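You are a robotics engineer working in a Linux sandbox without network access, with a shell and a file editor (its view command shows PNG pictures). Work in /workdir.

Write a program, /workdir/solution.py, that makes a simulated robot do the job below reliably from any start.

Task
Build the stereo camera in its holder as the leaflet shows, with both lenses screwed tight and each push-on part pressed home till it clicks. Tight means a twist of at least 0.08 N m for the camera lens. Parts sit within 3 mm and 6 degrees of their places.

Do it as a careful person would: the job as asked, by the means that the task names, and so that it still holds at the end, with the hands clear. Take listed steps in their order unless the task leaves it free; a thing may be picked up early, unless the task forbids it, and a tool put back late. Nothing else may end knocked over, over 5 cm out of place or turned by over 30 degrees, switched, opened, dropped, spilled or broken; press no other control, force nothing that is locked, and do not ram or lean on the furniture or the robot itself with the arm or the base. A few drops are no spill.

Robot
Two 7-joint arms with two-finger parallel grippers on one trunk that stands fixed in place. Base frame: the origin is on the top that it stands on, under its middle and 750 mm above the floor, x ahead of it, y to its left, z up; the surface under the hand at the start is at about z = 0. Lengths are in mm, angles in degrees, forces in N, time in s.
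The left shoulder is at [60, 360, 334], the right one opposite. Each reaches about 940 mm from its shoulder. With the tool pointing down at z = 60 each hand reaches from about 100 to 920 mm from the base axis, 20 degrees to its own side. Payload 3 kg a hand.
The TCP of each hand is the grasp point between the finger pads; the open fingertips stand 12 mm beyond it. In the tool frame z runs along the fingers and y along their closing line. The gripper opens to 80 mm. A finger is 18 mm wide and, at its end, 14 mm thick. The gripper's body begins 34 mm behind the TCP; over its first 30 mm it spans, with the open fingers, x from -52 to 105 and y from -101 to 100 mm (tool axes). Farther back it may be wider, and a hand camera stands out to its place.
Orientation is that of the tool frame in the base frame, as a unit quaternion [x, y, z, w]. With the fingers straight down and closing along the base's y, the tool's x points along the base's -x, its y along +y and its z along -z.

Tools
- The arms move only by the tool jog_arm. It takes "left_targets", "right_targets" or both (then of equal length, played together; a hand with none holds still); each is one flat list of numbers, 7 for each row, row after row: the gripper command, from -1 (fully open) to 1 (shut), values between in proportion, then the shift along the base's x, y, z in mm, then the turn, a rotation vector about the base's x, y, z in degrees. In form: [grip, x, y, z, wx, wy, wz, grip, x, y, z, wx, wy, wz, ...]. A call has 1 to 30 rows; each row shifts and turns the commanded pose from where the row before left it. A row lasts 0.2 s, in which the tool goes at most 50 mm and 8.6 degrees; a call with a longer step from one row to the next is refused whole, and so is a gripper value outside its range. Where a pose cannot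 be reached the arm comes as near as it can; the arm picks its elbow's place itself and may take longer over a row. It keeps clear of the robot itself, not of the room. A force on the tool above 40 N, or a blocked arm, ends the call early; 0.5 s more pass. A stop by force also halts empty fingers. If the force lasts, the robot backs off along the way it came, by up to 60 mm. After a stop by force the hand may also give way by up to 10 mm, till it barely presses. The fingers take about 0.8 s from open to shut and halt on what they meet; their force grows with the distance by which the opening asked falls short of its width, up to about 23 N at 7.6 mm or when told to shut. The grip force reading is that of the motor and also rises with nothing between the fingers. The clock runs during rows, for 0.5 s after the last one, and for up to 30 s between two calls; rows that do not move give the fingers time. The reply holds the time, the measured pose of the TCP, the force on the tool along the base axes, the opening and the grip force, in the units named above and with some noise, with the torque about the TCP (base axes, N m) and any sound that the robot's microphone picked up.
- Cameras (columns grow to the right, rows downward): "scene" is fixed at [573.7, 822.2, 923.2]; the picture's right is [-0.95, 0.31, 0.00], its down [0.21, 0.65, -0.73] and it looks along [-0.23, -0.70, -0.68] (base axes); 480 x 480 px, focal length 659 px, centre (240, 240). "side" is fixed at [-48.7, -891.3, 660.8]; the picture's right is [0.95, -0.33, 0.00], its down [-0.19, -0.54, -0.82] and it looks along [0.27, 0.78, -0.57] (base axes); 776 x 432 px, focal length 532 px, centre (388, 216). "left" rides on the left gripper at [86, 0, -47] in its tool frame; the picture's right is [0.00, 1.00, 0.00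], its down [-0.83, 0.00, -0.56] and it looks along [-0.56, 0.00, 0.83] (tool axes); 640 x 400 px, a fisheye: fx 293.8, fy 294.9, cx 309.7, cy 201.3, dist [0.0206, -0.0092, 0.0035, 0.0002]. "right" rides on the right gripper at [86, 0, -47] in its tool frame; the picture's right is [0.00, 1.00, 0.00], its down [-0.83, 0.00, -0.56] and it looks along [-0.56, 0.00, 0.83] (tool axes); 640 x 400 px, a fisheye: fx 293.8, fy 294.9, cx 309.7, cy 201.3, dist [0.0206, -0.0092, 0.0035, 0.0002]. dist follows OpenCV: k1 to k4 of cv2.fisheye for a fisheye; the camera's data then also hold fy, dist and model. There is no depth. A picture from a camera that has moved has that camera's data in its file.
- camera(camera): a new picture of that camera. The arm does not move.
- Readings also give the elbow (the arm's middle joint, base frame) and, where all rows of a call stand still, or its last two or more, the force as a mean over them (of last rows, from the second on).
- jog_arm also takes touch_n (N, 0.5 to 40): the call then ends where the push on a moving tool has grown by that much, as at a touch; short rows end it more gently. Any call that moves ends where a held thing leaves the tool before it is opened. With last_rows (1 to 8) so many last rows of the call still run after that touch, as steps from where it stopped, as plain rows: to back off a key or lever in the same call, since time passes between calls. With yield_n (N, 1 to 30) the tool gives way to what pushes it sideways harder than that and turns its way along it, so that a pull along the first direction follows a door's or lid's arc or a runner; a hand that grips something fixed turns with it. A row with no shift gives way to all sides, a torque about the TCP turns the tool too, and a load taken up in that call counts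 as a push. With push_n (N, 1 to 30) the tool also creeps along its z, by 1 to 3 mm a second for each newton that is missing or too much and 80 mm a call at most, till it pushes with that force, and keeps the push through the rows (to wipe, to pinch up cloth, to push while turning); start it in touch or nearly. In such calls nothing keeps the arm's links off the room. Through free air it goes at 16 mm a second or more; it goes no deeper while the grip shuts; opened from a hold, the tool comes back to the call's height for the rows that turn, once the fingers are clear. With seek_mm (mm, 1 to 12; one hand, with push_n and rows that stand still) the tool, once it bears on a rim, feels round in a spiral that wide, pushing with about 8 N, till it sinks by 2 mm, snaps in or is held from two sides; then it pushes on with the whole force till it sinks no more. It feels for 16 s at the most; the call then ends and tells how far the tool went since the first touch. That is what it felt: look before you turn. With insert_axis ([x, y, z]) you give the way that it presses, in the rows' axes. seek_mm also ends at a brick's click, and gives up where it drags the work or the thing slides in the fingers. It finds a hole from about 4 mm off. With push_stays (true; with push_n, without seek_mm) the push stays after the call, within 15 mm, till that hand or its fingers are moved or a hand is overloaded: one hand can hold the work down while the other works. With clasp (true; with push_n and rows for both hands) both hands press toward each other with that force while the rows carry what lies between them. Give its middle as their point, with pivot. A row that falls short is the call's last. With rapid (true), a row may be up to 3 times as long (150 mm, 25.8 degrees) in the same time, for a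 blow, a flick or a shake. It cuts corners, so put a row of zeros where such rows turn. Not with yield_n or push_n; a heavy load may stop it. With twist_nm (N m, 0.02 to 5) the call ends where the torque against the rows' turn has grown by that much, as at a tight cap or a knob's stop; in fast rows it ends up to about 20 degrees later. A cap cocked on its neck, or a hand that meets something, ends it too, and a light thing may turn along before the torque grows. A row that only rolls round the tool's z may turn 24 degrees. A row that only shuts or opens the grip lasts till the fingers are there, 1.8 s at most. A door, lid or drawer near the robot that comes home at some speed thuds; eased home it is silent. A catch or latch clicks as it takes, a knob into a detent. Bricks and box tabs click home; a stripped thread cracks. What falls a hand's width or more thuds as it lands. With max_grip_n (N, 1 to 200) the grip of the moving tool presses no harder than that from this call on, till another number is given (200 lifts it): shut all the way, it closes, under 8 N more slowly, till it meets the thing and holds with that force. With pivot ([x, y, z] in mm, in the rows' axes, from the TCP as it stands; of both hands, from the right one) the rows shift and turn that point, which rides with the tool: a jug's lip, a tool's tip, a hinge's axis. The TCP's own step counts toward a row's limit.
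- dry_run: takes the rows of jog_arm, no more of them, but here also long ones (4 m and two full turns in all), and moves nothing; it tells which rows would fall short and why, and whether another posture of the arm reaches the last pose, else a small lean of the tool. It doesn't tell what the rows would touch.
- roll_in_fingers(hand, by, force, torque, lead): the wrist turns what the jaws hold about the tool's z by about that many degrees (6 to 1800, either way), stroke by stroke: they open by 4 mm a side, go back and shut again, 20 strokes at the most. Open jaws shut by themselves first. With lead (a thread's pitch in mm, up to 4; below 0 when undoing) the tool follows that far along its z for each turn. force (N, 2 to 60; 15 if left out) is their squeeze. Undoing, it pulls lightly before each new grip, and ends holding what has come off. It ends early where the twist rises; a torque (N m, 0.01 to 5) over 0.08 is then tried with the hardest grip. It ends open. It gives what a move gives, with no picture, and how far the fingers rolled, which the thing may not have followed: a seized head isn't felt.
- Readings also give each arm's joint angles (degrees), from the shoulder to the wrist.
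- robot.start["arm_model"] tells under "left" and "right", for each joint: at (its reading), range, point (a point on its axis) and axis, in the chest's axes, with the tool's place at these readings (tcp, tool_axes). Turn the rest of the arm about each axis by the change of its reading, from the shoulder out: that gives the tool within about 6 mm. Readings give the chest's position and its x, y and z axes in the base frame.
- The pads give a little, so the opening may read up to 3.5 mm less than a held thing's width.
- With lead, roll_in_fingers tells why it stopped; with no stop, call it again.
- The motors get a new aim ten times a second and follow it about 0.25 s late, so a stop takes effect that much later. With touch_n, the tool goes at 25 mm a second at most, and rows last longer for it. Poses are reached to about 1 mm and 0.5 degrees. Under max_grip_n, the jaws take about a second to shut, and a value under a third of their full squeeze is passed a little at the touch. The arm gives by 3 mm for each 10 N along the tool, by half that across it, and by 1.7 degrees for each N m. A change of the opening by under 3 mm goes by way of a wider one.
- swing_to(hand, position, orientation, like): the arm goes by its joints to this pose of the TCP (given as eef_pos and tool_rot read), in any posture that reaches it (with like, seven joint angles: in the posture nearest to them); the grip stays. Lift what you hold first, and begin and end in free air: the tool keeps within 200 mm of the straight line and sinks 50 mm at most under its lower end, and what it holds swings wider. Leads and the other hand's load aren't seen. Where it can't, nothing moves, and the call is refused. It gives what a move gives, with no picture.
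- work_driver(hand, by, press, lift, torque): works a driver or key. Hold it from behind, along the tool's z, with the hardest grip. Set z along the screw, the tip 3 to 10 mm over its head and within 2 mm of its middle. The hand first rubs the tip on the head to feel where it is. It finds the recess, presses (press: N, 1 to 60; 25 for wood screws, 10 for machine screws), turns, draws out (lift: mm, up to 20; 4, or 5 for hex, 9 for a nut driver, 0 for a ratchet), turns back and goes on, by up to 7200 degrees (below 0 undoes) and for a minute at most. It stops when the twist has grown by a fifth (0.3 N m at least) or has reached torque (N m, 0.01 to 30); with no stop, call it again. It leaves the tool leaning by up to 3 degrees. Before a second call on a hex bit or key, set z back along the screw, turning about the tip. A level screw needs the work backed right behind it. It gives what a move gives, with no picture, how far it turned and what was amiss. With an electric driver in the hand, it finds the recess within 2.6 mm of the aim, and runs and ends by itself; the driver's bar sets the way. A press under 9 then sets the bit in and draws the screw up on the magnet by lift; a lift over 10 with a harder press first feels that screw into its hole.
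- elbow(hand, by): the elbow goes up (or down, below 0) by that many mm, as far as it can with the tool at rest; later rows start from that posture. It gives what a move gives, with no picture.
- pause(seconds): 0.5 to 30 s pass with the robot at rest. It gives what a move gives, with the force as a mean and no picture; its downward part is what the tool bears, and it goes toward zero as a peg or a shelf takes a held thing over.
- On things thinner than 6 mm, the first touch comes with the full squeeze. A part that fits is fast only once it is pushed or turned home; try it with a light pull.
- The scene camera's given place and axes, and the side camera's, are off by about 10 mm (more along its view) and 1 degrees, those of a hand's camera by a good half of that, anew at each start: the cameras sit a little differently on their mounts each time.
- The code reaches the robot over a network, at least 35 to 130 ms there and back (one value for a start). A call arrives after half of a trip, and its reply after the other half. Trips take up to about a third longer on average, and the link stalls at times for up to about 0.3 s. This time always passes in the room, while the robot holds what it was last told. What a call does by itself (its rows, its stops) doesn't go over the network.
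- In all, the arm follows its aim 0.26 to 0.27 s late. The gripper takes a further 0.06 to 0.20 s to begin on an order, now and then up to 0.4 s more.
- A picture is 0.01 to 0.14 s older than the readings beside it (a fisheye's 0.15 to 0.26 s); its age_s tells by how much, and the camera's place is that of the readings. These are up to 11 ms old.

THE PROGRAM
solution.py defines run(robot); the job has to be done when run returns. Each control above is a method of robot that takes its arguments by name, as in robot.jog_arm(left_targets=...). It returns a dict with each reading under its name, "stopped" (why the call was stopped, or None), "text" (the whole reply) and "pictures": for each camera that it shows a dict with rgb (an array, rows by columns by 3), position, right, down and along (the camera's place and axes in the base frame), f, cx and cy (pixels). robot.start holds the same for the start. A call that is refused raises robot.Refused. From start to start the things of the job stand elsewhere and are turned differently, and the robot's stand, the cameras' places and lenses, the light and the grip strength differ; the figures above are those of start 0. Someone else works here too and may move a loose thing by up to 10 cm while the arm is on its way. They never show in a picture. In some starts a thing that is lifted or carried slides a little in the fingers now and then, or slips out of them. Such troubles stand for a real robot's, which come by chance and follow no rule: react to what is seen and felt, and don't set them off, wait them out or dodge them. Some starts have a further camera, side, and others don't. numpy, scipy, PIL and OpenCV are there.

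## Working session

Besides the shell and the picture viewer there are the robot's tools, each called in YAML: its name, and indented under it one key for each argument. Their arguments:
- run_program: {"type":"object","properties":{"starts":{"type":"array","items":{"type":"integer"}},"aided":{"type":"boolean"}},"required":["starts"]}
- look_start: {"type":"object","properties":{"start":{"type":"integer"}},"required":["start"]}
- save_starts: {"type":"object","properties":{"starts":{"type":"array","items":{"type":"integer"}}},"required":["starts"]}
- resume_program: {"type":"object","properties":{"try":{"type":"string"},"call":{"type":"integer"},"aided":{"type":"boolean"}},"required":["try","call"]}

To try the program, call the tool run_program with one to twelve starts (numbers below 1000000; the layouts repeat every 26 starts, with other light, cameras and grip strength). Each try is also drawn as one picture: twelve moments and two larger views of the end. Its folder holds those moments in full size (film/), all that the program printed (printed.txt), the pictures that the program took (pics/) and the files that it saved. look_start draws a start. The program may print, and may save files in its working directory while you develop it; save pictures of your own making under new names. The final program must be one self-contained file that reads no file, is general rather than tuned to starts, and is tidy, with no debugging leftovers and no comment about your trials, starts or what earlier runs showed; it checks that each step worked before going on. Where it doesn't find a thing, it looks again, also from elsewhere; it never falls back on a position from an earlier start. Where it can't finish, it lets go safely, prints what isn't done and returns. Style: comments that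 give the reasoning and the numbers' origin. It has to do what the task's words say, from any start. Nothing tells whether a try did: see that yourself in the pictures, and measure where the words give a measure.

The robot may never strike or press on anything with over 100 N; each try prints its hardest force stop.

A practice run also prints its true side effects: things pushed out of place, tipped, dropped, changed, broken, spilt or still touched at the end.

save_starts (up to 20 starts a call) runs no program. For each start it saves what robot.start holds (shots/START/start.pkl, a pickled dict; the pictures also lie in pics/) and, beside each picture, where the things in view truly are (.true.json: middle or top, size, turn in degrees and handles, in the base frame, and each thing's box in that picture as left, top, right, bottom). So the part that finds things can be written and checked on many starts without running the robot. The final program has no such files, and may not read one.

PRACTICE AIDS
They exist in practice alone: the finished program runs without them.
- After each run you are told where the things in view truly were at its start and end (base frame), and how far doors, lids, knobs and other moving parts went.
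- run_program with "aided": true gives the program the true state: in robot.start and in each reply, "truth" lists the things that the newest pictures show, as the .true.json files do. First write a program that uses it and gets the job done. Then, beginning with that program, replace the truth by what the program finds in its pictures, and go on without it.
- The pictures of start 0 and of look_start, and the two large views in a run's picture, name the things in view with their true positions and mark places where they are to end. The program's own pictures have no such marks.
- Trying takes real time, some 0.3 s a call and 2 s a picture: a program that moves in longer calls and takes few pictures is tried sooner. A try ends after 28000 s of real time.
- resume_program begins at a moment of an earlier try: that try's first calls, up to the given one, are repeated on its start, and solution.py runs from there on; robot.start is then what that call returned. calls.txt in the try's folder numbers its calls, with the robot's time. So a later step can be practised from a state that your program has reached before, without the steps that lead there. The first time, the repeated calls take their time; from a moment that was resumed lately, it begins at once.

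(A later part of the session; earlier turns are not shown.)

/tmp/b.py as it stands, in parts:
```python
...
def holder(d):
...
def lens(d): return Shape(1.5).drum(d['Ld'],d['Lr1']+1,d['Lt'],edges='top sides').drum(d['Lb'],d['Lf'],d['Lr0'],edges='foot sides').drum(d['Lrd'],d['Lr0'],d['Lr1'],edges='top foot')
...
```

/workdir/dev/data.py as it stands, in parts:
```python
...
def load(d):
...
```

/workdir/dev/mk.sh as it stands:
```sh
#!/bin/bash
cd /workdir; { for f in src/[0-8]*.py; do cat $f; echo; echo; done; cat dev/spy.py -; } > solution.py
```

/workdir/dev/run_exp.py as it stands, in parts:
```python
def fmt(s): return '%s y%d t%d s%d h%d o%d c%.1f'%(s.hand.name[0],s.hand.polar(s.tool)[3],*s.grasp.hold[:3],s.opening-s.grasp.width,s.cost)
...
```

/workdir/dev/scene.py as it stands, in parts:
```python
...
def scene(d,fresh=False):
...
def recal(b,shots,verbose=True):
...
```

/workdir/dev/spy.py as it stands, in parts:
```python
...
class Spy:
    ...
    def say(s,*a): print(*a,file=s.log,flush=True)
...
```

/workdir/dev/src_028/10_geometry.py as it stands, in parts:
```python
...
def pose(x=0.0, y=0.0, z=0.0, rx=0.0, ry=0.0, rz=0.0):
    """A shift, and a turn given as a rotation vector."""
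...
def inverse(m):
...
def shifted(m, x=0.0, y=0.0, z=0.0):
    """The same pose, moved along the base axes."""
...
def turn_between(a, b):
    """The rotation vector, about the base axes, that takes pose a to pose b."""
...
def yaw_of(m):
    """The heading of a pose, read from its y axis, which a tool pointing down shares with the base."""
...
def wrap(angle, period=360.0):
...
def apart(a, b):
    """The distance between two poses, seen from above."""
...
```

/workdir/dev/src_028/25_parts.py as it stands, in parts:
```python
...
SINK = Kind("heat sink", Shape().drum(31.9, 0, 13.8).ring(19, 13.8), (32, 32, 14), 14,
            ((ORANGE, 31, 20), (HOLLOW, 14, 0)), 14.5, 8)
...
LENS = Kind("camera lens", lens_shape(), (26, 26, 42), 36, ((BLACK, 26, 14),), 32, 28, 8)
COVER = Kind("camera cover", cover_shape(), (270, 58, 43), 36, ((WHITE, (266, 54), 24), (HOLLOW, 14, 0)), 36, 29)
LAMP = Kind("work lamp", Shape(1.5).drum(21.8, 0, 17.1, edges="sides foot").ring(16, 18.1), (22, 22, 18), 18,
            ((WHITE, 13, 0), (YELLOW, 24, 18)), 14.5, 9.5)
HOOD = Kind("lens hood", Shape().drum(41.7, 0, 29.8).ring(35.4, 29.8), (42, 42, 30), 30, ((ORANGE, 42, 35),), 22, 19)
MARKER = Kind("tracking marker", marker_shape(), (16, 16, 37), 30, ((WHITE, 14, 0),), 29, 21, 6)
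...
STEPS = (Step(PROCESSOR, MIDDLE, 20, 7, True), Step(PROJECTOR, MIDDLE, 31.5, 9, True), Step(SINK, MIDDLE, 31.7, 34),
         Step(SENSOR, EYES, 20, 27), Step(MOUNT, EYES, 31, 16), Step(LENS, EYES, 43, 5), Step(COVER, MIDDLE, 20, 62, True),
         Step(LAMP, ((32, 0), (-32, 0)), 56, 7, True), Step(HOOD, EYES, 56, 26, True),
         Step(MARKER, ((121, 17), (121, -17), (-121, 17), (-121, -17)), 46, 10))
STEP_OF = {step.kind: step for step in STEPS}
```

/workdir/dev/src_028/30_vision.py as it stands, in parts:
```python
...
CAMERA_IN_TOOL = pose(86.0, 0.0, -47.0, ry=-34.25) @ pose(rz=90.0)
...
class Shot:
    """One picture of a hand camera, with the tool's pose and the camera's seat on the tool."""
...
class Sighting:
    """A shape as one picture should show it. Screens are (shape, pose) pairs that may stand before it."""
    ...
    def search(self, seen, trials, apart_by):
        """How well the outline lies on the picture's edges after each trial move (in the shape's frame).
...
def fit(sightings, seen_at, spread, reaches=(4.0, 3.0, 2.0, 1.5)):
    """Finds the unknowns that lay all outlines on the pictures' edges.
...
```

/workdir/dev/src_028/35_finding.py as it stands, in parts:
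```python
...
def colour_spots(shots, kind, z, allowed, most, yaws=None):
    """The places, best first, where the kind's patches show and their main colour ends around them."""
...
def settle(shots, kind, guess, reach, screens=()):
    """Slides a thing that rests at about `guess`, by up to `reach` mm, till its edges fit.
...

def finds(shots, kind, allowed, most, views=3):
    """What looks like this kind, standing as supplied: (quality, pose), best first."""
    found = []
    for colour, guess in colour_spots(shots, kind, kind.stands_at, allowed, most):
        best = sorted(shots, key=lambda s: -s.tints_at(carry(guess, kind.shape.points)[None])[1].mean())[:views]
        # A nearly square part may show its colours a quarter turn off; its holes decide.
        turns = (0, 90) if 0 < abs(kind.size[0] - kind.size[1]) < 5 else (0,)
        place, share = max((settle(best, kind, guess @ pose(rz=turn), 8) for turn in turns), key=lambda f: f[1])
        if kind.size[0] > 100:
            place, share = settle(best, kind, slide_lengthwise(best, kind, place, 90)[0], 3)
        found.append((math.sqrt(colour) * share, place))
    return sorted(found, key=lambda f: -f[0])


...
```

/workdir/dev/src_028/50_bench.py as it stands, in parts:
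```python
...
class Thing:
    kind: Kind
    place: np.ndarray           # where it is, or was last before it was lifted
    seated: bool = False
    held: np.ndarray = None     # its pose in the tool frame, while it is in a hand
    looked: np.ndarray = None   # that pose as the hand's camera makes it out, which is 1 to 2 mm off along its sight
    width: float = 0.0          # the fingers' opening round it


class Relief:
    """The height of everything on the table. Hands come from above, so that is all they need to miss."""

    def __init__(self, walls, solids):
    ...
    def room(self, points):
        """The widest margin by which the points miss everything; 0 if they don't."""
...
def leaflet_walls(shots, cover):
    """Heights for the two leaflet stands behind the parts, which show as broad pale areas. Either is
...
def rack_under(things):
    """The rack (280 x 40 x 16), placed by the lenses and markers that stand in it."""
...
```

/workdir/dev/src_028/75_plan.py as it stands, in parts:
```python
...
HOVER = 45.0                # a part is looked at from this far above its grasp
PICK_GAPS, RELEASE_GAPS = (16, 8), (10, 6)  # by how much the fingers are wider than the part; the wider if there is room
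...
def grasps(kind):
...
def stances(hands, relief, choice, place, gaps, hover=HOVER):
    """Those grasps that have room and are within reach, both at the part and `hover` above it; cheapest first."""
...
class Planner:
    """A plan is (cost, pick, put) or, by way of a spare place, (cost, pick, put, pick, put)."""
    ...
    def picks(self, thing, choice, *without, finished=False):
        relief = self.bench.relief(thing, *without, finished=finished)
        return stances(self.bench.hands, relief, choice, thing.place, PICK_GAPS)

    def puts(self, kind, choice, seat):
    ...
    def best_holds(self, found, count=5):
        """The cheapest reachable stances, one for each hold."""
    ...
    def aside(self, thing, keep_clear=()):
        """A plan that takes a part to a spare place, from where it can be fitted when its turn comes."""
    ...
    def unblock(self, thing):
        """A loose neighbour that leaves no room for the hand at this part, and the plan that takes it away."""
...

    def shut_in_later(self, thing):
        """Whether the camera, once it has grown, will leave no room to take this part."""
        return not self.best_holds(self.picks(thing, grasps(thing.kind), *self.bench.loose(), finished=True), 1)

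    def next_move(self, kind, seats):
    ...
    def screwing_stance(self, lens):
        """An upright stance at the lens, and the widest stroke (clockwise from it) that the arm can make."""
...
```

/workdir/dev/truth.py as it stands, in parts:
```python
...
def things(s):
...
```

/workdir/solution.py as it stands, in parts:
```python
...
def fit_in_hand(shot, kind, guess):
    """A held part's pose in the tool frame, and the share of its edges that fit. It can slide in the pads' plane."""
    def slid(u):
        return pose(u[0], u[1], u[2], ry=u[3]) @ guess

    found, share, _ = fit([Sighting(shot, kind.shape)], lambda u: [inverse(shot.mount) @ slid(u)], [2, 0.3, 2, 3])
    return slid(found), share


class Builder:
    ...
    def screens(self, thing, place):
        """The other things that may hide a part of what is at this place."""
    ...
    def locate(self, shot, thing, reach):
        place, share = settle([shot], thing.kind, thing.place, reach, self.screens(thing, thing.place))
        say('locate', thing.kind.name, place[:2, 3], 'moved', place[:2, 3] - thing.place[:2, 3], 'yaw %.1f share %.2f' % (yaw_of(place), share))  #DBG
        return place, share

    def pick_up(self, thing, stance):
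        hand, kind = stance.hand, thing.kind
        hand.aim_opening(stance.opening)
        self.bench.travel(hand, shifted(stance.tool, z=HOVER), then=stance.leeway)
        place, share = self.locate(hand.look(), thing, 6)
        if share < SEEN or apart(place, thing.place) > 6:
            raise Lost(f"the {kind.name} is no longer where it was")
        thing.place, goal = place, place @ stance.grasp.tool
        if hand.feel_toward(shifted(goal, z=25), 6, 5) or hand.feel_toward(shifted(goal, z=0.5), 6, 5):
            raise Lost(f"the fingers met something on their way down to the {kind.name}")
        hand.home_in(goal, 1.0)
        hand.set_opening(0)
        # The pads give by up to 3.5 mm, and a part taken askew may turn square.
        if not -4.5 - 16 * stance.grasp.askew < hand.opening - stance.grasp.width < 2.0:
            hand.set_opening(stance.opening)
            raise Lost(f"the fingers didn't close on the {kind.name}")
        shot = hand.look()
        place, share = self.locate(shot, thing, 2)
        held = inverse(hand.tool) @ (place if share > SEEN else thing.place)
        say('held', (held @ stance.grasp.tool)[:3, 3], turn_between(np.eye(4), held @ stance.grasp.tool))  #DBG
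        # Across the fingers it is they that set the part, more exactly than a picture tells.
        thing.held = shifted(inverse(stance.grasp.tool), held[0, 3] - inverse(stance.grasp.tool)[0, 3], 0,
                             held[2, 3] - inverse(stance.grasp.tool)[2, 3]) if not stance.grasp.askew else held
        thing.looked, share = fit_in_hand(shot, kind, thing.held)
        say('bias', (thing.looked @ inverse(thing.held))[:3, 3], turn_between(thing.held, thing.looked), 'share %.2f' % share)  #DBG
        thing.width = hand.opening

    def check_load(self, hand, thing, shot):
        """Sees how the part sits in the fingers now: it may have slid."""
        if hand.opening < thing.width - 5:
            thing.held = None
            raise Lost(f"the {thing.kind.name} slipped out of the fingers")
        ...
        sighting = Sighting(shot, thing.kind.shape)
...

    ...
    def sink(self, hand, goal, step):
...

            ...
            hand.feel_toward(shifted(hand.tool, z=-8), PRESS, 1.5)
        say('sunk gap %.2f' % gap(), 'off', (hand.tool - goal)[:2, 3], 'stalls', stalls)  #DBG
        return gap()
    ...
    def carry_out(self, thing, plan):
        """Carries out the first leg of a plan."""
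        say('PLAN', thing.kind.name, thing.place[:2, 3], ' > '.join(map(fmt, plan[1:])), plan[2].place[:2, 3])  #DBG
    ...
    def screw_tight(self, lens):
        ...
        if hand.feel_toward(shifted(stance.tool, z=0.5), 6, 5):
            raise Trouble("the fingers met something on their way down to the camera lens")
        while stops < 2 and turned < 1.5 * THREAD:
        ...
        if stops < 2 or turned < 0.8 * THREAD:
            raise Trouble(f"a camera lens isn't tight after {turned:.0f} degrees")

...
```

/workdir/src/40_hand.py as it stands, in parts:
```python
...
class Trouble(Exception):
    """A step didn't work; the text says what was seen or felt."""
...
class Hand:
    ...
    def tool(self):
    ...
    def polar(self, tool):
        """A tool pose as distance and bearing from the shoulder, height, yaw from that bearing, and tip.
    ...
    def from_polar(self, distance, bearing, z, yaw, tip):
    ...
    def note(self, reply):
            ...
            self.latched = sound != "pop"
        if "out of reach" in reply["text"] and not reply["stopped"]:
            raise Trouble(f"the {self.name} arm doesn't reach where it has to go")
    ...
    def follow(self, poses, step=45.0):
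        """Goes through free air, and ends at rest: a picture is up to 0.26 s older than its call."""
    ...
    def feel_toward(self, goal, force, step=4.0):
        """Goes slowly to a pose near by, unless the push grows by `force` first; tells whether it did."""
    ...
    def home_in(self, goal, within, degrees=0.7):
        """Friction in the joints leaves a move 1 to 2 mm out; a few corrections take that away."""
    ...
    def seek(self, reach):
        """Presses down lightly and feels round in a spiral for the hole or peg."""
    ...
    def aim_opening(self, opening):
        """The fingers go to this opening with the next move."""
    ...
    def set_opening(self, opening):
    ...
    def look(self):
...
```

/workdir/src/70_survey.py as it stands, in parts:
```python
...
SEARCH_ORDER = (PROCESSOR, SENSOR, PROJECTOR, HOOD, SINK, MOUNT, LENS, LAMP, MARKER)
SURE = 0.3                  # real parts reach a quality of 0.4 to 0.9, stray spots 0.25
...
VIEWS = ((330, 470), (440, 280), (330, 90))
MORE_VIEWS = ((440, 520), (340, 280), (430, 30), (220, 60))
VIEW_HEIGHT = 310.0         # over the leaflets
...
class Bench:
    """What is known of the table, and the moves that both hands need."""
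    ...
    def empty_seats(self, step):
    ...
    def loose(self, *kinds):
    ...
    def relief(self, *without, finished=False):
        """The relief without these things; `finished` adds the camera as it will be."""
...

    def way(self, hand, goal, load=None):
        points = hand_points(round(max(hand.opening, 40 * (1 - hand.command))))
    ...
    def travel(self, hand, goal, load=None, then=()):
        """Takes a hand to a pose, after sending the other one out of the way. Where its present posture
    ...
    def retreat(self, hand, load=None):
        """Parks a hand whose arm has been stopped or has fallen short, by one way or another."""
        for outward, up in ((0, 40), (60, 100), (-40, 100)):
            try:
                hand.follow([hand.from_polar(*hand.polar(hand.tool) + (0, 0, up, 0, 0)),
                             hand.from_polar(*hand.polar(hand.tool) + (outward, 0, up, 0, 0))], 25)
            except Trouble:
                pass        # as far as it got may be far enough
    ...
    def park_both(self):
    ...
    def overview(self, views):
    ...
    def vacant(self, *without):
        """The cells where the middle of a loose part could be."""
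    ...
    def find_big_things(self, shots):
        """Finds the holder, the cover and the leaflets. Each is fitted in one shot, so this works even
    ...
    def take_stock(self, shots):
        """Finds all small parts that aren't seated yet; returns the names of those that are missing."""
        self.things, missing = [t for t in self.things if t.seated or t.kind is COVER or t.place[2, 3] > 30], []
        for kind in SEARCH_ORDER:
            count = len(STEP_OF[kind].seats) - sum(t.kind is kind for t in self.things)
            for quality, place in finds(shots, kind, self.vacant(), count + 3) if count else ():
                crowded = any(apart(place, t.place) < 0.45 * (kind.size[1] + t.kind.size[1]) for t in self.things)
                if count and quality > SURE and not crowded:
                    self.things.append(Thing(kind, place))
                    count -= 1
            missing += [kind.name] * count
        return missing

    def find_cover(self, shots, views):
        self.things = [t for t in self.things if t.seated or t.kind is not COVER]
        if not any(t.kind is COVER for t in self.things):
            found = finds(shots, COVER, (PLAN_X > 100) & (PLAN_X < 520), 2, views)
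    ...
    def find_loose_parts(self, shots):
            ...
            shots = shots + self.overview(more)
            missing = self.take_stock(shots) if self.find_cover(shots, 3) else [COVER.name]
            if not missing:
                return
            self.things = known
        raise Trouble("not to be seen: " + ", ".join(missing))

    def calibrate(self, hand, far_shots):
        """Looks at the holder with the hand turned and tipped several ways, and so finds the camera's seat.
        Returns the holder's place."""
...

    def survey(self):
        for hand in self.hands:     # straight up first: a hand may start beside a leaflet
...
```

```bash
cd /workdir && cat > src/80_job.py <<'EOF'
# ---------------------------------------------------------------------------------------------
# Handling the parts
# ---------------------------------------------------------------------------------------------

SEEN = 0.4                  # the share of its edges that a part shows at least, if it is where it is sought
PRESSES = (6, 10, 14, 20)   # N; catches take at about 6 N, and parts begin to slide in the fingers at 23 N
PITCH, THREAD = 1.0, 1080.0 # the lens goes in by 1 mm a turn, for three turns
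TWIST = 0.14                # N m; well over the 0.08 asked for, well under what a fine thread bears
# Where a marker's stem is tried, in mm from the aim; its hole takes it from about 1 mm off.
PROBES = [(radius * math.cos(angle), radius * math.sin(angle)) for radius, count in ((0, 1), (1.2, 6), (2.4, 10))
          for angle in np.arange(count) * 2 * math.pi / count]
MOST_MOVES, MOST_TROUBLES = 100, 12     # the job has 20 moves, and up to twice as many with detours


def fit_in_hand(shot, kind, guess, freedom=2.0):
    """A held part's pose in the tool frame, and the share of its edges that fit. It can slide in the pads' plane."""
    def slid(u):
        return pose(u[0], u[1], u[2], ry=u[3]) @ guess

    found, share, _ = fit([Sighting(shot, kind.shape)], lambda u: [inverse(shot.mount) @ slid(u)],
                          [freedom, 0.3, freedom, 1.5 * freedom])
    return slid(found), share


def probe(hand, goal, entry):
    """Sets a stem down at one spot after another till it sinks. Dragged over the rim, it would tilt in the fingers."""
    for x, y in PROBES:
        hand.follow([shifted(hand.tool, z=goal[2, 3] + entry + 3 - hand.tool[2, 3])], 10)
        hand.home_in(shifted(goal, x, y, entry + 3), 0.5)
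        hand.feel_toward(shifted(hand.tool, z=-7), 3, 2.0)
        if hand.tool[2, 3] - goal[2, 3] < entry - 3:
            say('PROBE in at', x, y)  #DBG
            return
    raise Trouble("a tracking marker doesn't find its hole")


def lower(hand, goal, kind, entry):
    """Lowers the held part till the tool is at `goal`; `entry` above that it meets its pins, peg or hole.
    Returns how far above the goal it stays."""
    def gap():
        return hand.tool[2, 3] - goal[2, 3]

    hand.home_in(shifted(goal, z=entry + 12), 1.0, 0.3 if kind is COVER else 0.7)
    # Each stage of the descent makes good the sideways error that the one before has left.
    for height in (entry + 7, entry + 3):
        hand.feel_toward(shifted(goal, z=height), 5)
    if kind is MARKER:
        probe(hand, goal, entry)
    stalls = 0
    while gap() > 2 and stalls < 4 and not hand.latched:
        before = gap()
        guided = math.hypot(*hand.force[:2]) > 2.5 or stalls or kind is MARKER      # then the hole knows best
        aim = shifted(hand.tool, z=-before) if guided else goal
        if hand.feel_toward(shifted(aim, z=max(before - 14, -2)), 5, 3.0) and before - gap() < 1:
            stalls += 1
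            if stalls == 2 and gap() > 2 and entry and kind is not MARKER and not hand.latched:
                hand.seek(4)
    say('sunk gap %.2f' % gap(), 'off', (hand.tool - goal)[:2, 3], 'stalls', stalls)  #DBG
    return gap()


def press_home(hand, forces=PRESSES):
    """Presses harder and harder till the catch is heard, and no more: further pressing can spring it."""
    for force in forces:
        if not hand.latched:
            hand.feel_toward(shifted(hand.tool, z=-8), force, 1.5)
    return hand.latched


class Builder:
    def __init__(self, robot):
        self.bench, self.refused = Bench(robot), robot.Refused
        self.planner = Planner(self.bench)
        self.pick = None        # the stance from which the last part was taken
        self.stance = None      # the stance that a hand is in, or on its way to

    def locate(self, shot, thing):
        """Where the picture shows a part that should be near its place, and the share of its edges that fit."""
        for turn in (0,) if thing.kind.round else (0, 20, -20):     # it may have turned as it was set down
            place, share = settle([shot], thing.kind, thing.place @ pose(rz=turn), 8, self.bench.screens(thing))
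            say('locate', thing.kind.name, place[:2, 3], 'moved', place[:2, 3] - thing.place[:2, 3], 'yaw %.1f share %.2f' % (yaw_of(place), share))  #DBG
            if not turn or share > best[1]:
                best = place, share
            if share > 0.7:
                break
        return best

    def pick_up(self, thing, stance):
        """Shuts the fingers on a part. Returns False if it isn't quite where the stance was chosen for."""
        hand, kind, place = stance.hand, thing.kind, stance.place
        self.pick = self.stance = stance
        hand.aim_opening(stance.opening)
        self.bench.travel(hand, shifted(stance.tool, z=HOVER), then=stance.leeway)
        if not thing.astray and not thing.seated:
            thing.place, share = self.locate(hand.look(), thing)
            off = apart(thing.place, place)
            if share < (SEEN if off < 4 else 0.6):
                thing.place, thing.astray = place, abs(place[2, 3] - kind.stands_at) > 2
                raise Trouble(f"the {kind.name} is no longer where it was")
            if off > 4 or abs(wrap(yaw_of(thing.place) - yaw_of(place))) > 6:
                return False
            # This look and the earlier ones are about equally good, and err in different ways.
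            thing.place = place = shifted(thing.place, *(place - thing.place)[:3, 3] * 0.5 * (off < 3))
        goal = place @ stance.grasp.tool
        if hand.feel_toward(shifted(goal, z=25), 6, 5) or hand.feel_toward(shifted(goal, z=0.5), 6, 5):
            raise Trouble(f"the fingers met something on their way down to the {kind.name}")
        hand.home_in(goal, 1.0)
        hand.set_opening(0)
        # The pads give by up to 3.5 mm, and a part taken askew may turn square.
        if not -4.5 - 16 * stance.grasp.askew < hand.opening - stance.grasp.width < 2.0:
            hand.set_opening(stance.opening)
            raise Trouble(f"the fingers didn't close on the {kind.name}")
        # Across the fingers it is they that set the part, more exactly than a picture tells.
        planned = inverse(stance.grasp.tool)
        thing.held = shifted(planned, *(inverse(hand.tool) @ place - planned)[:3, 3] * (1, 0, 1))
        thing.looked, share = fit_in_hand(hand.look(), kind, thing.held)
        say('bias', (thing.looked @ inverse(thing.held))[:3, 3], turn_between(thing.held, thing.looked), 'share %.2f' % share)  #DBG
        thing.width, hand.latched = hand.opening, False
        return True

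    def check_load(self, hand, thing, shot):
        """Sees how the part sits in the fingers now: it may have slid."""
        if hand.opening < thing.width - 5:
            raise Trouble(f"the {thing.kind.name} is no longer between the fingers")
        slides = np.array([pose(x, 0, z, ry=pitch) for x in range(-10, 11) for z in range(-6, 15) for pitch in (-8, 0, 8)])
        scores = Sighting(shot, thing.kind.shape).search(inverse(shot.mount) @ thing.looked,
                                                         inverse(thing.looked) @ slides @ thing.looked, 1.0)
        looked, share = fit_in_hand(shot, thing.kind, slides[scores.argmax()] @ thing.looked)
        slide, unmoved = looked @ inverse(thing.looked), fit_in_hand(shot, thing.kind, thing.looked, 0.05)[1]
        say('load', slide[:3, 3], turn_between(thing.looked, looked), 'share %.2f unmoved %.2f' % (share, unmoved))  #DBG
        # Another background behind the part alone shifts the fit by up to 2 mm.
        if share > unmoved + 0.25 and (np.linalg.norm(slide[:3, 3]) > 2 or np.linalg.norm(turn_between(thing.looked, looked)) > 4):
            say('SLID', slide[:3, 3])  #DBG
            thing.held, thing.looked = slide @ thing.held, looked

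    def refit(self, shot, thing):
        """How the camera's body, which has some play in its holder, is shifted from where it was thought to be."""
        body = next((t for t in self.bench.things if t.kind is COVER and t.seated), self.bench.holder)
        sighting = Sighting(shot, body.kind.shape, self.bench.screens(body) + [(thing.kind.shape, shot.tool @ thing.held)])
        found, share, errors = fit([sighting], lambda u: [inverse(shot.camera) @ body.place @ pose(u[0], u[1], u[2], rz=u[3])],
                                   [0.7, 0.7, 0.3, 0.2], (3.0, 2.0, 1.5))
        say('refit', body.kind.name, found, 'share %.2f' % share, errors)  #DBG
        return body.place @ pose(found[0], found[1], rz=found[3]) @ inverse(body.place) if share > SEEN else np.eye(4)

    def aim(self, thing, put):
        """The tool's pose for a stance, made good for how the part sits in the fingers."""
        return put.tool @ inverse(thing.held @ self.pick.grasp.tool)

    def let_go(self, thing, opening):
        hand = self.pick.hand
        thing.held, hand.latched = None, False      # from now on a pop is news
        hand.set_opening(opening)
        hand.follow([shifted(hand.tool, z=HOVER)], 25)

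    def fit_in(self, thing, put):
        hand, kind, step = put.hand, thing.kind, STEP_OF[thing.kind]
        self.bench.travel(hand, shifted(self.aim(thing, put), z=step.entry + 15), thing, put.leeway)
        shot = hand.look()
        self.check_load(hand, thing, shot)
        shift = self.refit(shot, thing)
        goal = shift @ self.aim(thing, put)
        if lower(hand, goal, kind, step.entry) > 1.5 and kind is not LENS and not step.clicks:
            hand.feel_toward(shifted(hand.tool, z=-8), PRESSES[2], 1.5)
        if step.clicks and not press_home(hand):
            raise Trouble(f"the {kind.name} doesn't click")
        gap = hand.tool[2, 3] - goal[2, 3]
        say('clicks', int(hand.latched))  #DBG
        if gap > 3 and not hand.latched:
            raise Trouble(f"the {kind.name} stays {gap:.0f} mm above its seat")
        thing.place, thing.seated, thing.astray = shift @ put.place, True, False
        self.let_go(thing, put.opening)
        shot = hand.look()
        found, share, errors = fit([Sighting(shot, kind.shape, self.bench.screens(thing))],
                                   lambda u: [inverse(shot.camera) @ thing.place @ pose(*u)], [0.4, 0.4, 3, 2, 2, 2])
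        say('SEATED', kind.name, 'gap %.2f' % gap, found, 'share %.2f' % share, errors)  #DBG
        if share < 0.6 or abs(found[2]) > 3 or math.hypot(found[3], found[4]) > 5:
            thing.seated, thing.astray = False, True
            raise Trouble(f"the {kind.name} doesn't look seated")

    def put_down(self, thing, put):
        goal = self.aim(thing, put)
        self.bench.travel(put.hand, shifted(goal, z=15), thing, put.leeway)
        lower(put.hand, goal, thing.kind, 0)
        thing.place, thing.astray = put.place, put.place[2, 2] < 0.9
        self.let_go(thing, put.opening)

    def carry_out(self, thing, plan):
        """Carries out the first leg of a plan."""
        say('PLAN', thing.kind.name, thing.place[:2, 3], ' > '.join(map(fmt, plan[1:])), plan[2].place[:2, 3])  #DBG
        if self.pick_up(thing, plan[1]):
            self.stance = put = plan[2]
            if any(np.allclose(put.place, seat) for seat in self.bench.seats(STEP_OF[thing.kind])):
                self.fit_in(thing, put)
                thing.seated = len(plan) == 3
            else:
                self.put_down(thing, put)

    def screw_tight(self, lens):
        stance, stroke = self.planner.screwing_stance(lens)
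        hand, stops, self.stance = stance.hand, 0, stance
        say('SCREW', fmt(stance), stroke)  #DBG

        def roll(by):
            hand.aim_opening(stance.opening)
            hand.follow([stance.tool @ pose(rz=max(0, -by))])
            hand.home_in(stance.tool @ pose(rz=max(0, -by)), 0.8)
            hand.note(hand.robot.roll_in_fingers(hand=hand.name, by=by, force=15, torque=TWIST, lead=math.copysign(PITCH, by)))
            lens.turned += math.copysign(float(re.search(r"fingers rolled: -?([\d.]+)", hand.reply["text"])[1]), by)
            return "twist" in hand.reply["text"]

        hand.aim_opening(stance.opening)
        self.bench.travel(hand, shifted(stance.tool, z=HOVER))
        if hand.feel_toward(shifted(stance.tool, z=0.5), 6, 5):
            raise Trouble("the fingers met something on their way down to the camera lens")
        while stops < 2 and lens.turned < 1.6 * THREAD:     # the second stop shows that the first wasn't a jolt
            stops = stops + 1 if roll(stroke) else 0
        say('SCREWED', lens.turned, stops)  #DBG
        lens.tight, turned = stops == 2 and lens.turned > 0.8 * THREAD, lens.turned
        while stops == 2 and not lens.tight and lens.turned > -60 and not roll(-stroke):
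            pass        # a thread that binds early has started crooked, and is undone
        hand.aim_opening(stance.opening)
        hand.follow([shifted(hand.tool, z=HOVER)], 25)
        if not lens.tight:
            lens.turned, lens.seated = 0.0, False       # it will be lifted and set in afresh
            raise Trouble(f"a camera lens isn't tight after {turned:.0f} degrees")
        lens.place = shifted(lens.place, z=-PITCH * THREAD / 360)

    def mend_catch(self):
        """A catch may have let go. Presses the parts that can be reached, newest first, till one snaps."""
        for step in STEPS[::-1]:
            for thing in [t for t in self.bench.things if t.kind is step.kind and t.seated and step.clicks]:
                square = [grasp for grasp in grasps(thing.kind) if not grasp.askew]
                for pick in self.planner.best_holds(self.planner.picks(thing, square), 1):
                    self.pick_up(thing, pick)
                    snapped = press_home(pick.hand, PRESSES[:2])
                    self.let_go(thing, pick.opening)
                    if snapped:
                        return

    def next_move(self):
        """Does what is to be done next; tells whether there was anything."""
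        bench, planner = self.bench, self.planner
        strays = [t for t in bench.things if t.astray]
        slack = [t for t in bench.things if t.kind is LENS and t.seated and not t.tight]
        step = next((step for step in STEPS if bench.empty_seats(step)), None)
        if any(hand.sprung for hand in bench.hands):
            for hand in bench.hands:
                hand.sprung = False
            self.mend_catch()
        elif strays:
            raise Trouble("stray")
        elif slack:
            self.screw_tight(slack[0])
        elif step:
            seats = bench.empty_seats(step)
            self.carry_out(*(step.kind is LENS and len(seats) == 2 and planner.room_ahead() or planner.next_move(step.kind, seats)))
        else:
            bench.park_both()
        return bool(strays or slack or step) or any(hand.sprung for hand in bench.hands)

    def put_back(self, thing):
        """Takes the held part back to where it came from, or else sets it down where it is."""
        hand, step = self.pick.hand, STEP_OF[thing.kind]
        goal = self.aim(thing, self.pick)
        try:
            if apart(goal, hand.tool) > 3:
                hand.follow([shifted(hand.tool, z=step.entry + 15)], 10)        # straight off its pins
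                self.bench.retreat(hand, thing)
                self.bench.travel(hand, shifted(goal, z=HOVER), thing)
                lower(hand, goal, thing.kind, 0 if thing.astray or not thing.kind.stands_at else 10)
        except Trouble:
            thing.astray = True
        hand.feel_toward(shifted(hand.tool, z=-hand.tool[2, 3]), 4)
        if thing.astray:
            thing.place = hand.tool @ thing.held
        self.let_go(thing, self.pick.opening)

    def free_hands(self):
        for thing in [t for t in self.bench.things if t.held is not None]:
            hand = self.pick.hand
            if hand.opening < thing.width - 5:
                thing.place, thing.held, thing.astray, self.stance = hand.tool @ thing.held, None, True, None
            else:
                self.put_back(thing)
        for hand in self.bench.hands:
            self.bench.retreat(hand)

    def build(self):
        """Works till all is done. After any trouble it frees the hands and looks the bench over again."""
        troubles, in_doubt = 0, True
        for _ in range(MOST_MOVES):
            try:
                if in_doubt and troubles:
                    self.free_hands()
                    if self.stance:
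                        self.stance.hand.mishaps.append(self.stance.tool)
                self.stance = None
                if in_doubt:
                    self.bench.survey()
                in_doubt = False
                if not self.next_move():
                    return
            except (Trouble, self.refused) as trouble:
                print(f"Trouble: {trouble}.")
                say('TROUBLE', trouble)  #DBG
                troubles, in_doubt = troubles + 1, True
                if troubles > MOST_TROUBLES:
                    break
        self.give_up()

    def give_up(self):
        try:
            self.free_hands()
        except (Trouble, self.refused) as trouble:
            print(f"The hands aren't both at rest: {trouble}.")
        for step in STEPS:
            done = sum(t.kind is step.kind and t.seated and (t.tight or t.kind is not LENS) for t in self.bench.things)
            if done < len(step.seats):
                print(f"Not done: {step.kind.name} ({done} of {len(step.seats)} fitted).")
        say('GAVE UP')  #DBG
EOF
python - <<'EOF'
import re
def sub(f,a,b):
    s=open(f).read(); assert s.count(a)==1,(f,a,s.count(a)); open(f,'w').write(s.replace(a,b))
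sub('src/50_bench.py','''    seated: bool = False
''','''    seated: bool = False
    astray: bool = False        # it has fallen or is missing, and may lie any way up
    turned: float = 0.0         # how far a lens has been screwed in
    tight: bool = False
''')
sub('src/40_hand.py','''        if "out of reach" in''','''        if "left the tool" in (reply["stopped"] or ""):
            raise Trouble(f"the part slipped out of the {self.name} hand")
        if "out of reach" in''')
sub('src/70_survey.py','''    def way(self, hand, goal, load=None):''','''    def screens(self, thing):
        """The other things that may hide some of this one."""
        return [(t.kind.shape, t.place) for t in self.things + [self.holder]
                if t is not thing and t.held is None and apart(t.place, thing.place) < 120 + t.kind.size[0] / 2]

    def way(self, hand, goal, load=None):''')
sub('src/70_survey.py','''        for outward, up in ((0, 40), (60, 100), (-40, 100)):
            try:
                hand.follow([hand.from_polar(*hand.polar(hand.tool) + (0, 0, up, 0, 0)),
                             hand.from_polar(*hand.polar(hand.tool) + (outward, 0, up, 0, 0))], 25)
''','''        for outward, up in ((0, 40), (60, 100), (-40, 100)):
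            try:
                if hand.tool[2, 3] < VIEW_HEIGHT + 100:
                    hand.follow([hand.from_polar(*hand.polar(hand.tool) + (x, 0, up, 0, 0)) for x in (0, outward)], 25)
''')
sub('src/75_plan.py','''    def shut_in_later(self, thing):
        """Whether the camera, once it has grown, will leave no room to take this part."""
        return not self.best_holds(self.picks(thing, grasps(thing.kind), *self.bench.loose(), finished=True), 1)
''','''    def room_ahead(self):
        """A move that frees a part which the camera, once it has grown, would shut in; None if none is needed."""
        for thing in self.bench.loose(LAMP, HOOD):
            if not self.best_holds(self.picks(thing, grasps(thing.kind), *self.bench.loose(), finished=True), 1):
                mover, plan = thing, self.aside(thing)
                if plan is self.NO_PLAN:
                    mover, plan = self.unblock(thing)
                if plan is not self.NO_PLAN:
                    return mover, plan
        return None
''')
EOF
sed -n '/def find_big_things/,$p' src/70_survey.py | head -5; cat runs/028_start102/spy.txt | cut -c1-200 | tail -32
```

```text
    def find_big_things(self, shots):
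        """Finds the holder, the cover and the leaflets. Each is fitted in one shot, so this works even
        before the cameras are calibrated."""
        found = finds(shots, HOLDER, (PLAN_X > 100) & (PLAN_X < 520), 2, 1)
        cover = self.find_cover(shots, 1)
49 jog l 11 g0.90  t125 [222.1  61.  310.5] yaw0 tip34 F [ 0.9 -0.4 -1. ] w 4.8 q [ 28 -22  19 144  30  86  34] 
50 camera left
51 jog l 23 g0.90  t130 [366.3 452.5 601. ] yaw17 tip0 F [0.5 0.2 1. ] w 4.8 q [  5 -38 -13 113  -8 104  10] 
52 swi l 1 g0.00 {'hand': 'left', 'position': [366.0175219081713, 453.55894551127574, 600.0], 'like': [-17.0, -38.0, 0.0, 113.0, 0.0, 105.0, 0.0], 'orientation': [-0.14780941112961063, 0.9890158633619
53 jog r 15 g0.90  t136 [ 439.9 -521.3  309.6] yaw0 tip34 F [-0.1 -0.4  0.2] w 4.5 q [-14  -1  -4 122 -10  92 -15] 
54 camera right
55 jog r 13 g0.90  t139 [ 340.2 -279.6  312.8] yaw0 tip34 F [0.2 0.6 0.1] w 4.5 q [ -1 -22  12 142   9  93   6] 
56 camera right
57 jog r 14 g0.90  t142 [430.8 -30.9 307.8] yaw-0 tip34 F [-0.4  1.  -0.5] w 4.5 q [ 11  10  25 109  15  90  33] 
58 camera right
59 jog r 11 g0.90  t145 [217.7 -57.2 311.8] yaw-0 tip34 F [ 0.4 -0.1 -1.4] w 4.5 q [ 18 -24  28 143  33  88  31] 
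60 camera right
   # FAILED Traceback (most recent call last):
  File "solution.py", line 1594, in run
    try: B.build(); say('DONE')
         ~~~~~~~^^
  File "solution.py", line 1533, in build
    self.bench.survey()
    ~~~~~~~~~~~~~~~~~^^
  File "solution.py", line 1590, in survey2
    survey(self)
    ~~~~~~^^^^^^
  File "solution.py", line 1098, in survey
    self.find_loose_parts(shots)
    ~~~~~~~~~~~~~~~~~~~~~^^^^^^^
  File "solution.py", line 1061, in find_loose_parts
    raise Trouble("not to be seen: " + ", ".join(missing))
<run_path>.Trouble: not to be seen: heat sink

61 camera left
62 camera right
   # REAL 334 cpu 66
```

```bash
cd /workdir && python - <<'EOF'
def sub(f,a,b):
    s=open(f).read(); assert s.count(a)==1,(f,a,s.count(a)); open(f,'w').write(s.replace(a,b))
s=open('src/70_survey.py').read()
i=s.index('    def survey(self):')
s=s[:i]+'''    def get_bearings(self, shots):
        """Finds the holder exactly, and calibrates both cameras on it."""
        if not self.find_big_things(shots) and not self.find_big_things(shots + self.overview(MORE_VIEWS)):
            raise Trouble("the holder and the cover aren't both to be seen")
        # A shoulder bulges out across its arm's direction. Where the other hand has to work beside it,
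        # the arm rests pointing sideways, so that the bulge is out of the way.
        for hand in self.hands:
            if hand.polar(self.holder.place)[0] < 300:
                hand.rest_bearing = 90.0
        holders = [self.calibrate(hand, [s for s in shots if s.mount is hand.mount]) for hand in self.hands[::-1]]
        if apart(*holders) > 3:
            raise Trouble("the two hands see the holder at different places")
        self.holder.place = pose(*np.mean(holders, axis=0)[:2, 3], rz=np.mean([yaw_of(place) for place in holders]))

    def survey(self):
        for hand in self.hands:     # straight up first: a hand may start beside a leaflet
            hand.follow([shifted(hand.tool, z=max(0.0, 380 - hand.tool[2, 3]))])
        shots = self.overview(VIEWS)
        if not self.rack:
            self.get_bearings(shots)
        self.find_loose_parts(shots)
        if not self.rack:
            self.walls, self.rack = leaflet_walls(shots, self.loose(COVER)[0].place), rack_under(self.things)
'''
open('src/70_survey.py','w').write(s)
sub('src/70_survey.py','''        self.things, missing = [t for t in self.things if t.seated or t.kind is COVER or t.place[2, 3] > 30], []
        for kind in SEARCH_ORDER:
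            count = len(STEP_OF[kind].seats) - sum(t.kind is kind for t in self.things)
            for quality, place in finds(shots, kind, self.vacant(), count + 3) if count else ():
                crowded = any(apart(place, t.place) < 0.45 * (kind.size[1] + t.kind.size[1]) for t in self.things)
                if count and quality > SURE and not crowded:
                    self.things.append(Thing(kind, place))
                    count -= 1
            missing += [kind.name] * count
        return missing
''','''        self.things = [t for t in self.things if not t.as_supplied or t.kind is COVER]
        # Glare can wash a colour out in the steepest view, so what is missing is then sought in each view alone.
        for coloured in [shots] + [[shot] for shot in shots]:
            for kind in SEARCH_ORDER:
                count = self.missing().count(kind)
                for quality, place in finds(shots, kind, self.vacant(), count + 3, coloured=coloured) if count else ():
                    crowded = any(apart(place, t.place) < 0.45 * (kind.size[1] + t.kind.size[1]) for t in self.things)
                    if count and quality > SURE + 0.1 * (coloured is not shots) and not crowded:
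                        self.things.append(Thing(kind, place))
                        count -= 1

    def missing(self):
        return [step.kind for step in STEPS for _ in range(len(step.seats) - sum(t.kind is step.kind for t in self.things))]
''')
sub('src/70_survey.py','''        """Finds all small parts that aren't seated yet; returns the names of those that are missing."""''','''        """Finds the small parts that stand as supplied."""''')
sub('src/70_survey.py','''        self.things = [t for t in self.things if t.seated or t.kind is not COVER]
''','''        self.things = [t for t in self.things if not t.as_supplied or t.kind is not COVER]
''')
sub('src/70_survey.py','''            missing = self.take_stock(shots) if self.find_cover(shots, 3) else [COVER.name]
            if not missing:
                return
            self.things = known
        raise Trouble("not to be seen: " + ", ".join(missing))
''','''            self.find_cover(shots, 3)
            self.take_stock(shots)
            missing = self.missing()
            if not missing:
                return
            self.things = known
        raise Trouble("not to be seen: " + ", ".join(kind.name for kind in missing))
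''')
sub('src/50_bench.py','''    width: float = 0.0          # the fingers' opening round it
''','''    width: float = 0.0          # the fingers' opening round it

    @property
    def as_supplied(self):
        return not self.seated and not self.astray and abs(self.place[2, 3] - self.kind.stands_at) < 2
''')
sub('src/80_job.py','''                thing.place, thing.astray = place, abs(place[2, 3] - kind.stands_at) > 2
''','''                thing.place, thing.astray = place, not thing.as_supplied
''')
sub('src/35_finding.py','''def finds(shots, kind, allowed, most, views=3):
    """What looks like this kind, standing as supplied: (quality, pose), best first."""
    found = []
    for colour, guess in colour_spots(shots, kind, kind.stands_at, allowed, most):''','''def finds(shots, kind, allowed, most, views=3, coloured=None):
    """What looks like this kind, standing as supplied: (quality, pose), best first.
    Colours are taken from the shots in `coloured`, if it is given."""
    found = []
    for colour, guess in colour_spots(coloured or shots, kind, kind.stands_at, allowed, most):''')
# hover sight line
sub('src/75_plan.py','''        return stances(self.bench.hands, relief, choice, thing.place, PICK_GAPS)
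''','''        found = stances(self.bench.hands, relief, choice, thing.place, PICK_GAPS)
        top = shifted(thing.place, z=thing.kind.size[2])[:3, 3]
        for stance in found:        # a tall neighbour may hide the part from the hovering camera
            sight = np.linspace(top, (shifted(stance.tool, z=HOVER) @ CAMERA_IN_TOOL)[:3, 3], 30)
            stance.cost += 3 * (relief.room(sight) == 0)
        return sorted(found, key=lambda stance: stance.cost)
''')
s=open('dev/run_job.py').read()
s=s.replace("""        survey(self)
        say('SURVEY'""","""        survey(self)
        if D: return
        say('SURVEY'""").replace("""    try: B.build(); say('DONE')
""","""    give_up=Builder.give_up
    def give_up2(self): D['failed']=True; give_up(self)
    Builder.give_up=give_up2
    try: B.build(); say('FAILED' if 'failed' in D else 'DONE')
""")
open('dev/run_job.py','w').write(s)
EOF
cat > dev/summ.sh <<'EOF'
#!/bin/bash
for d in runs/$1_*; do echo "== $d $(grep -h REAL $d/spy.txt) moves $(grep -c '# PLAN' $d/spy.txt)"; grep -h "# SLID\|# TROUBLE\|# DONE\|# FAILED\|# GAVE\|# STRAY\|^[A-Za-z]*\(Error\|Trouble\)\|heard: \(thud\|pop\|crack\)\|leaves" $d/spy.txt | cut -c1-230; done
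EOF
cat > /tmp/t.py <<'EOF'
exec(open('/workdir/dev/scene.py').read())
import time
D=pickle.load(open('/workdir/runs/028_start102/scene.pkl','rb')); print(D.keys())
b=Bench(FakeRobot); shots=[]
for n,p,tool,w,tab,*more in D['shots'][:-2]:
    sh=Shot(p,tool,b.hands[n=='right'].mount,w); sh.table=tab; sh.name=n; shots.append(sh)
far=[s for s in shots if s.tool[2,3]>250]; print(len(far))
b.find_big_things(far[:6]); H=recal(b,shots); b.holder.place=pose(*H[0][:2,3],rz=yaw_of(H[0]))
for S in (far[:6],far):
    t=time.time(); b.find_cover(S,3); b.take_stock(S); print([k.name for k in b.missing()],time.time()-t,[(t.kind.name,t.place[:2,3]) for t in b.things if t.kind is SINK])
print([t for t in D['truth'] if t['name']=='heat sink'][:1])
EOF
python /tmp/t.py
```

```text
dict_keys(['shots', 'truth'])
14
CAL left 5 [249.64 -10.02  -0.47] -89.86 [-8.59 -0.68  1.77] [ 0.4  -0.33 -0.15]
CAL right 5 [249.63  -9.82  -0.27] -90.02 [-5.52  0.17 -4.21] [-0.31  0.87  0.21]
[] 20.19633436203003 [('heat sink', array([ 99.72, 241.79]))]
[] 23.877692461013794 [('heat sink', array([ 99.28, 242.12]))]
[{'name': 'heat sink', 'centre': [100.0, 243.0, 7.0], 'size': [32.0, 32.0, 14.0], 'yaw': -117.0, 'tilt': 0, 'foot_top_z': [0.0, 14.0]}]
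```

```bash
cd /workdir && dev/mk.sh < dev/run_job.py && python -c "import ast;ast.parse(open('solution.py').read())" && python -m pyflakes solution.py 2>&1 | grep -v "say\|redefinition" | head
```

```text
python3.13: No module named pyflakes
```

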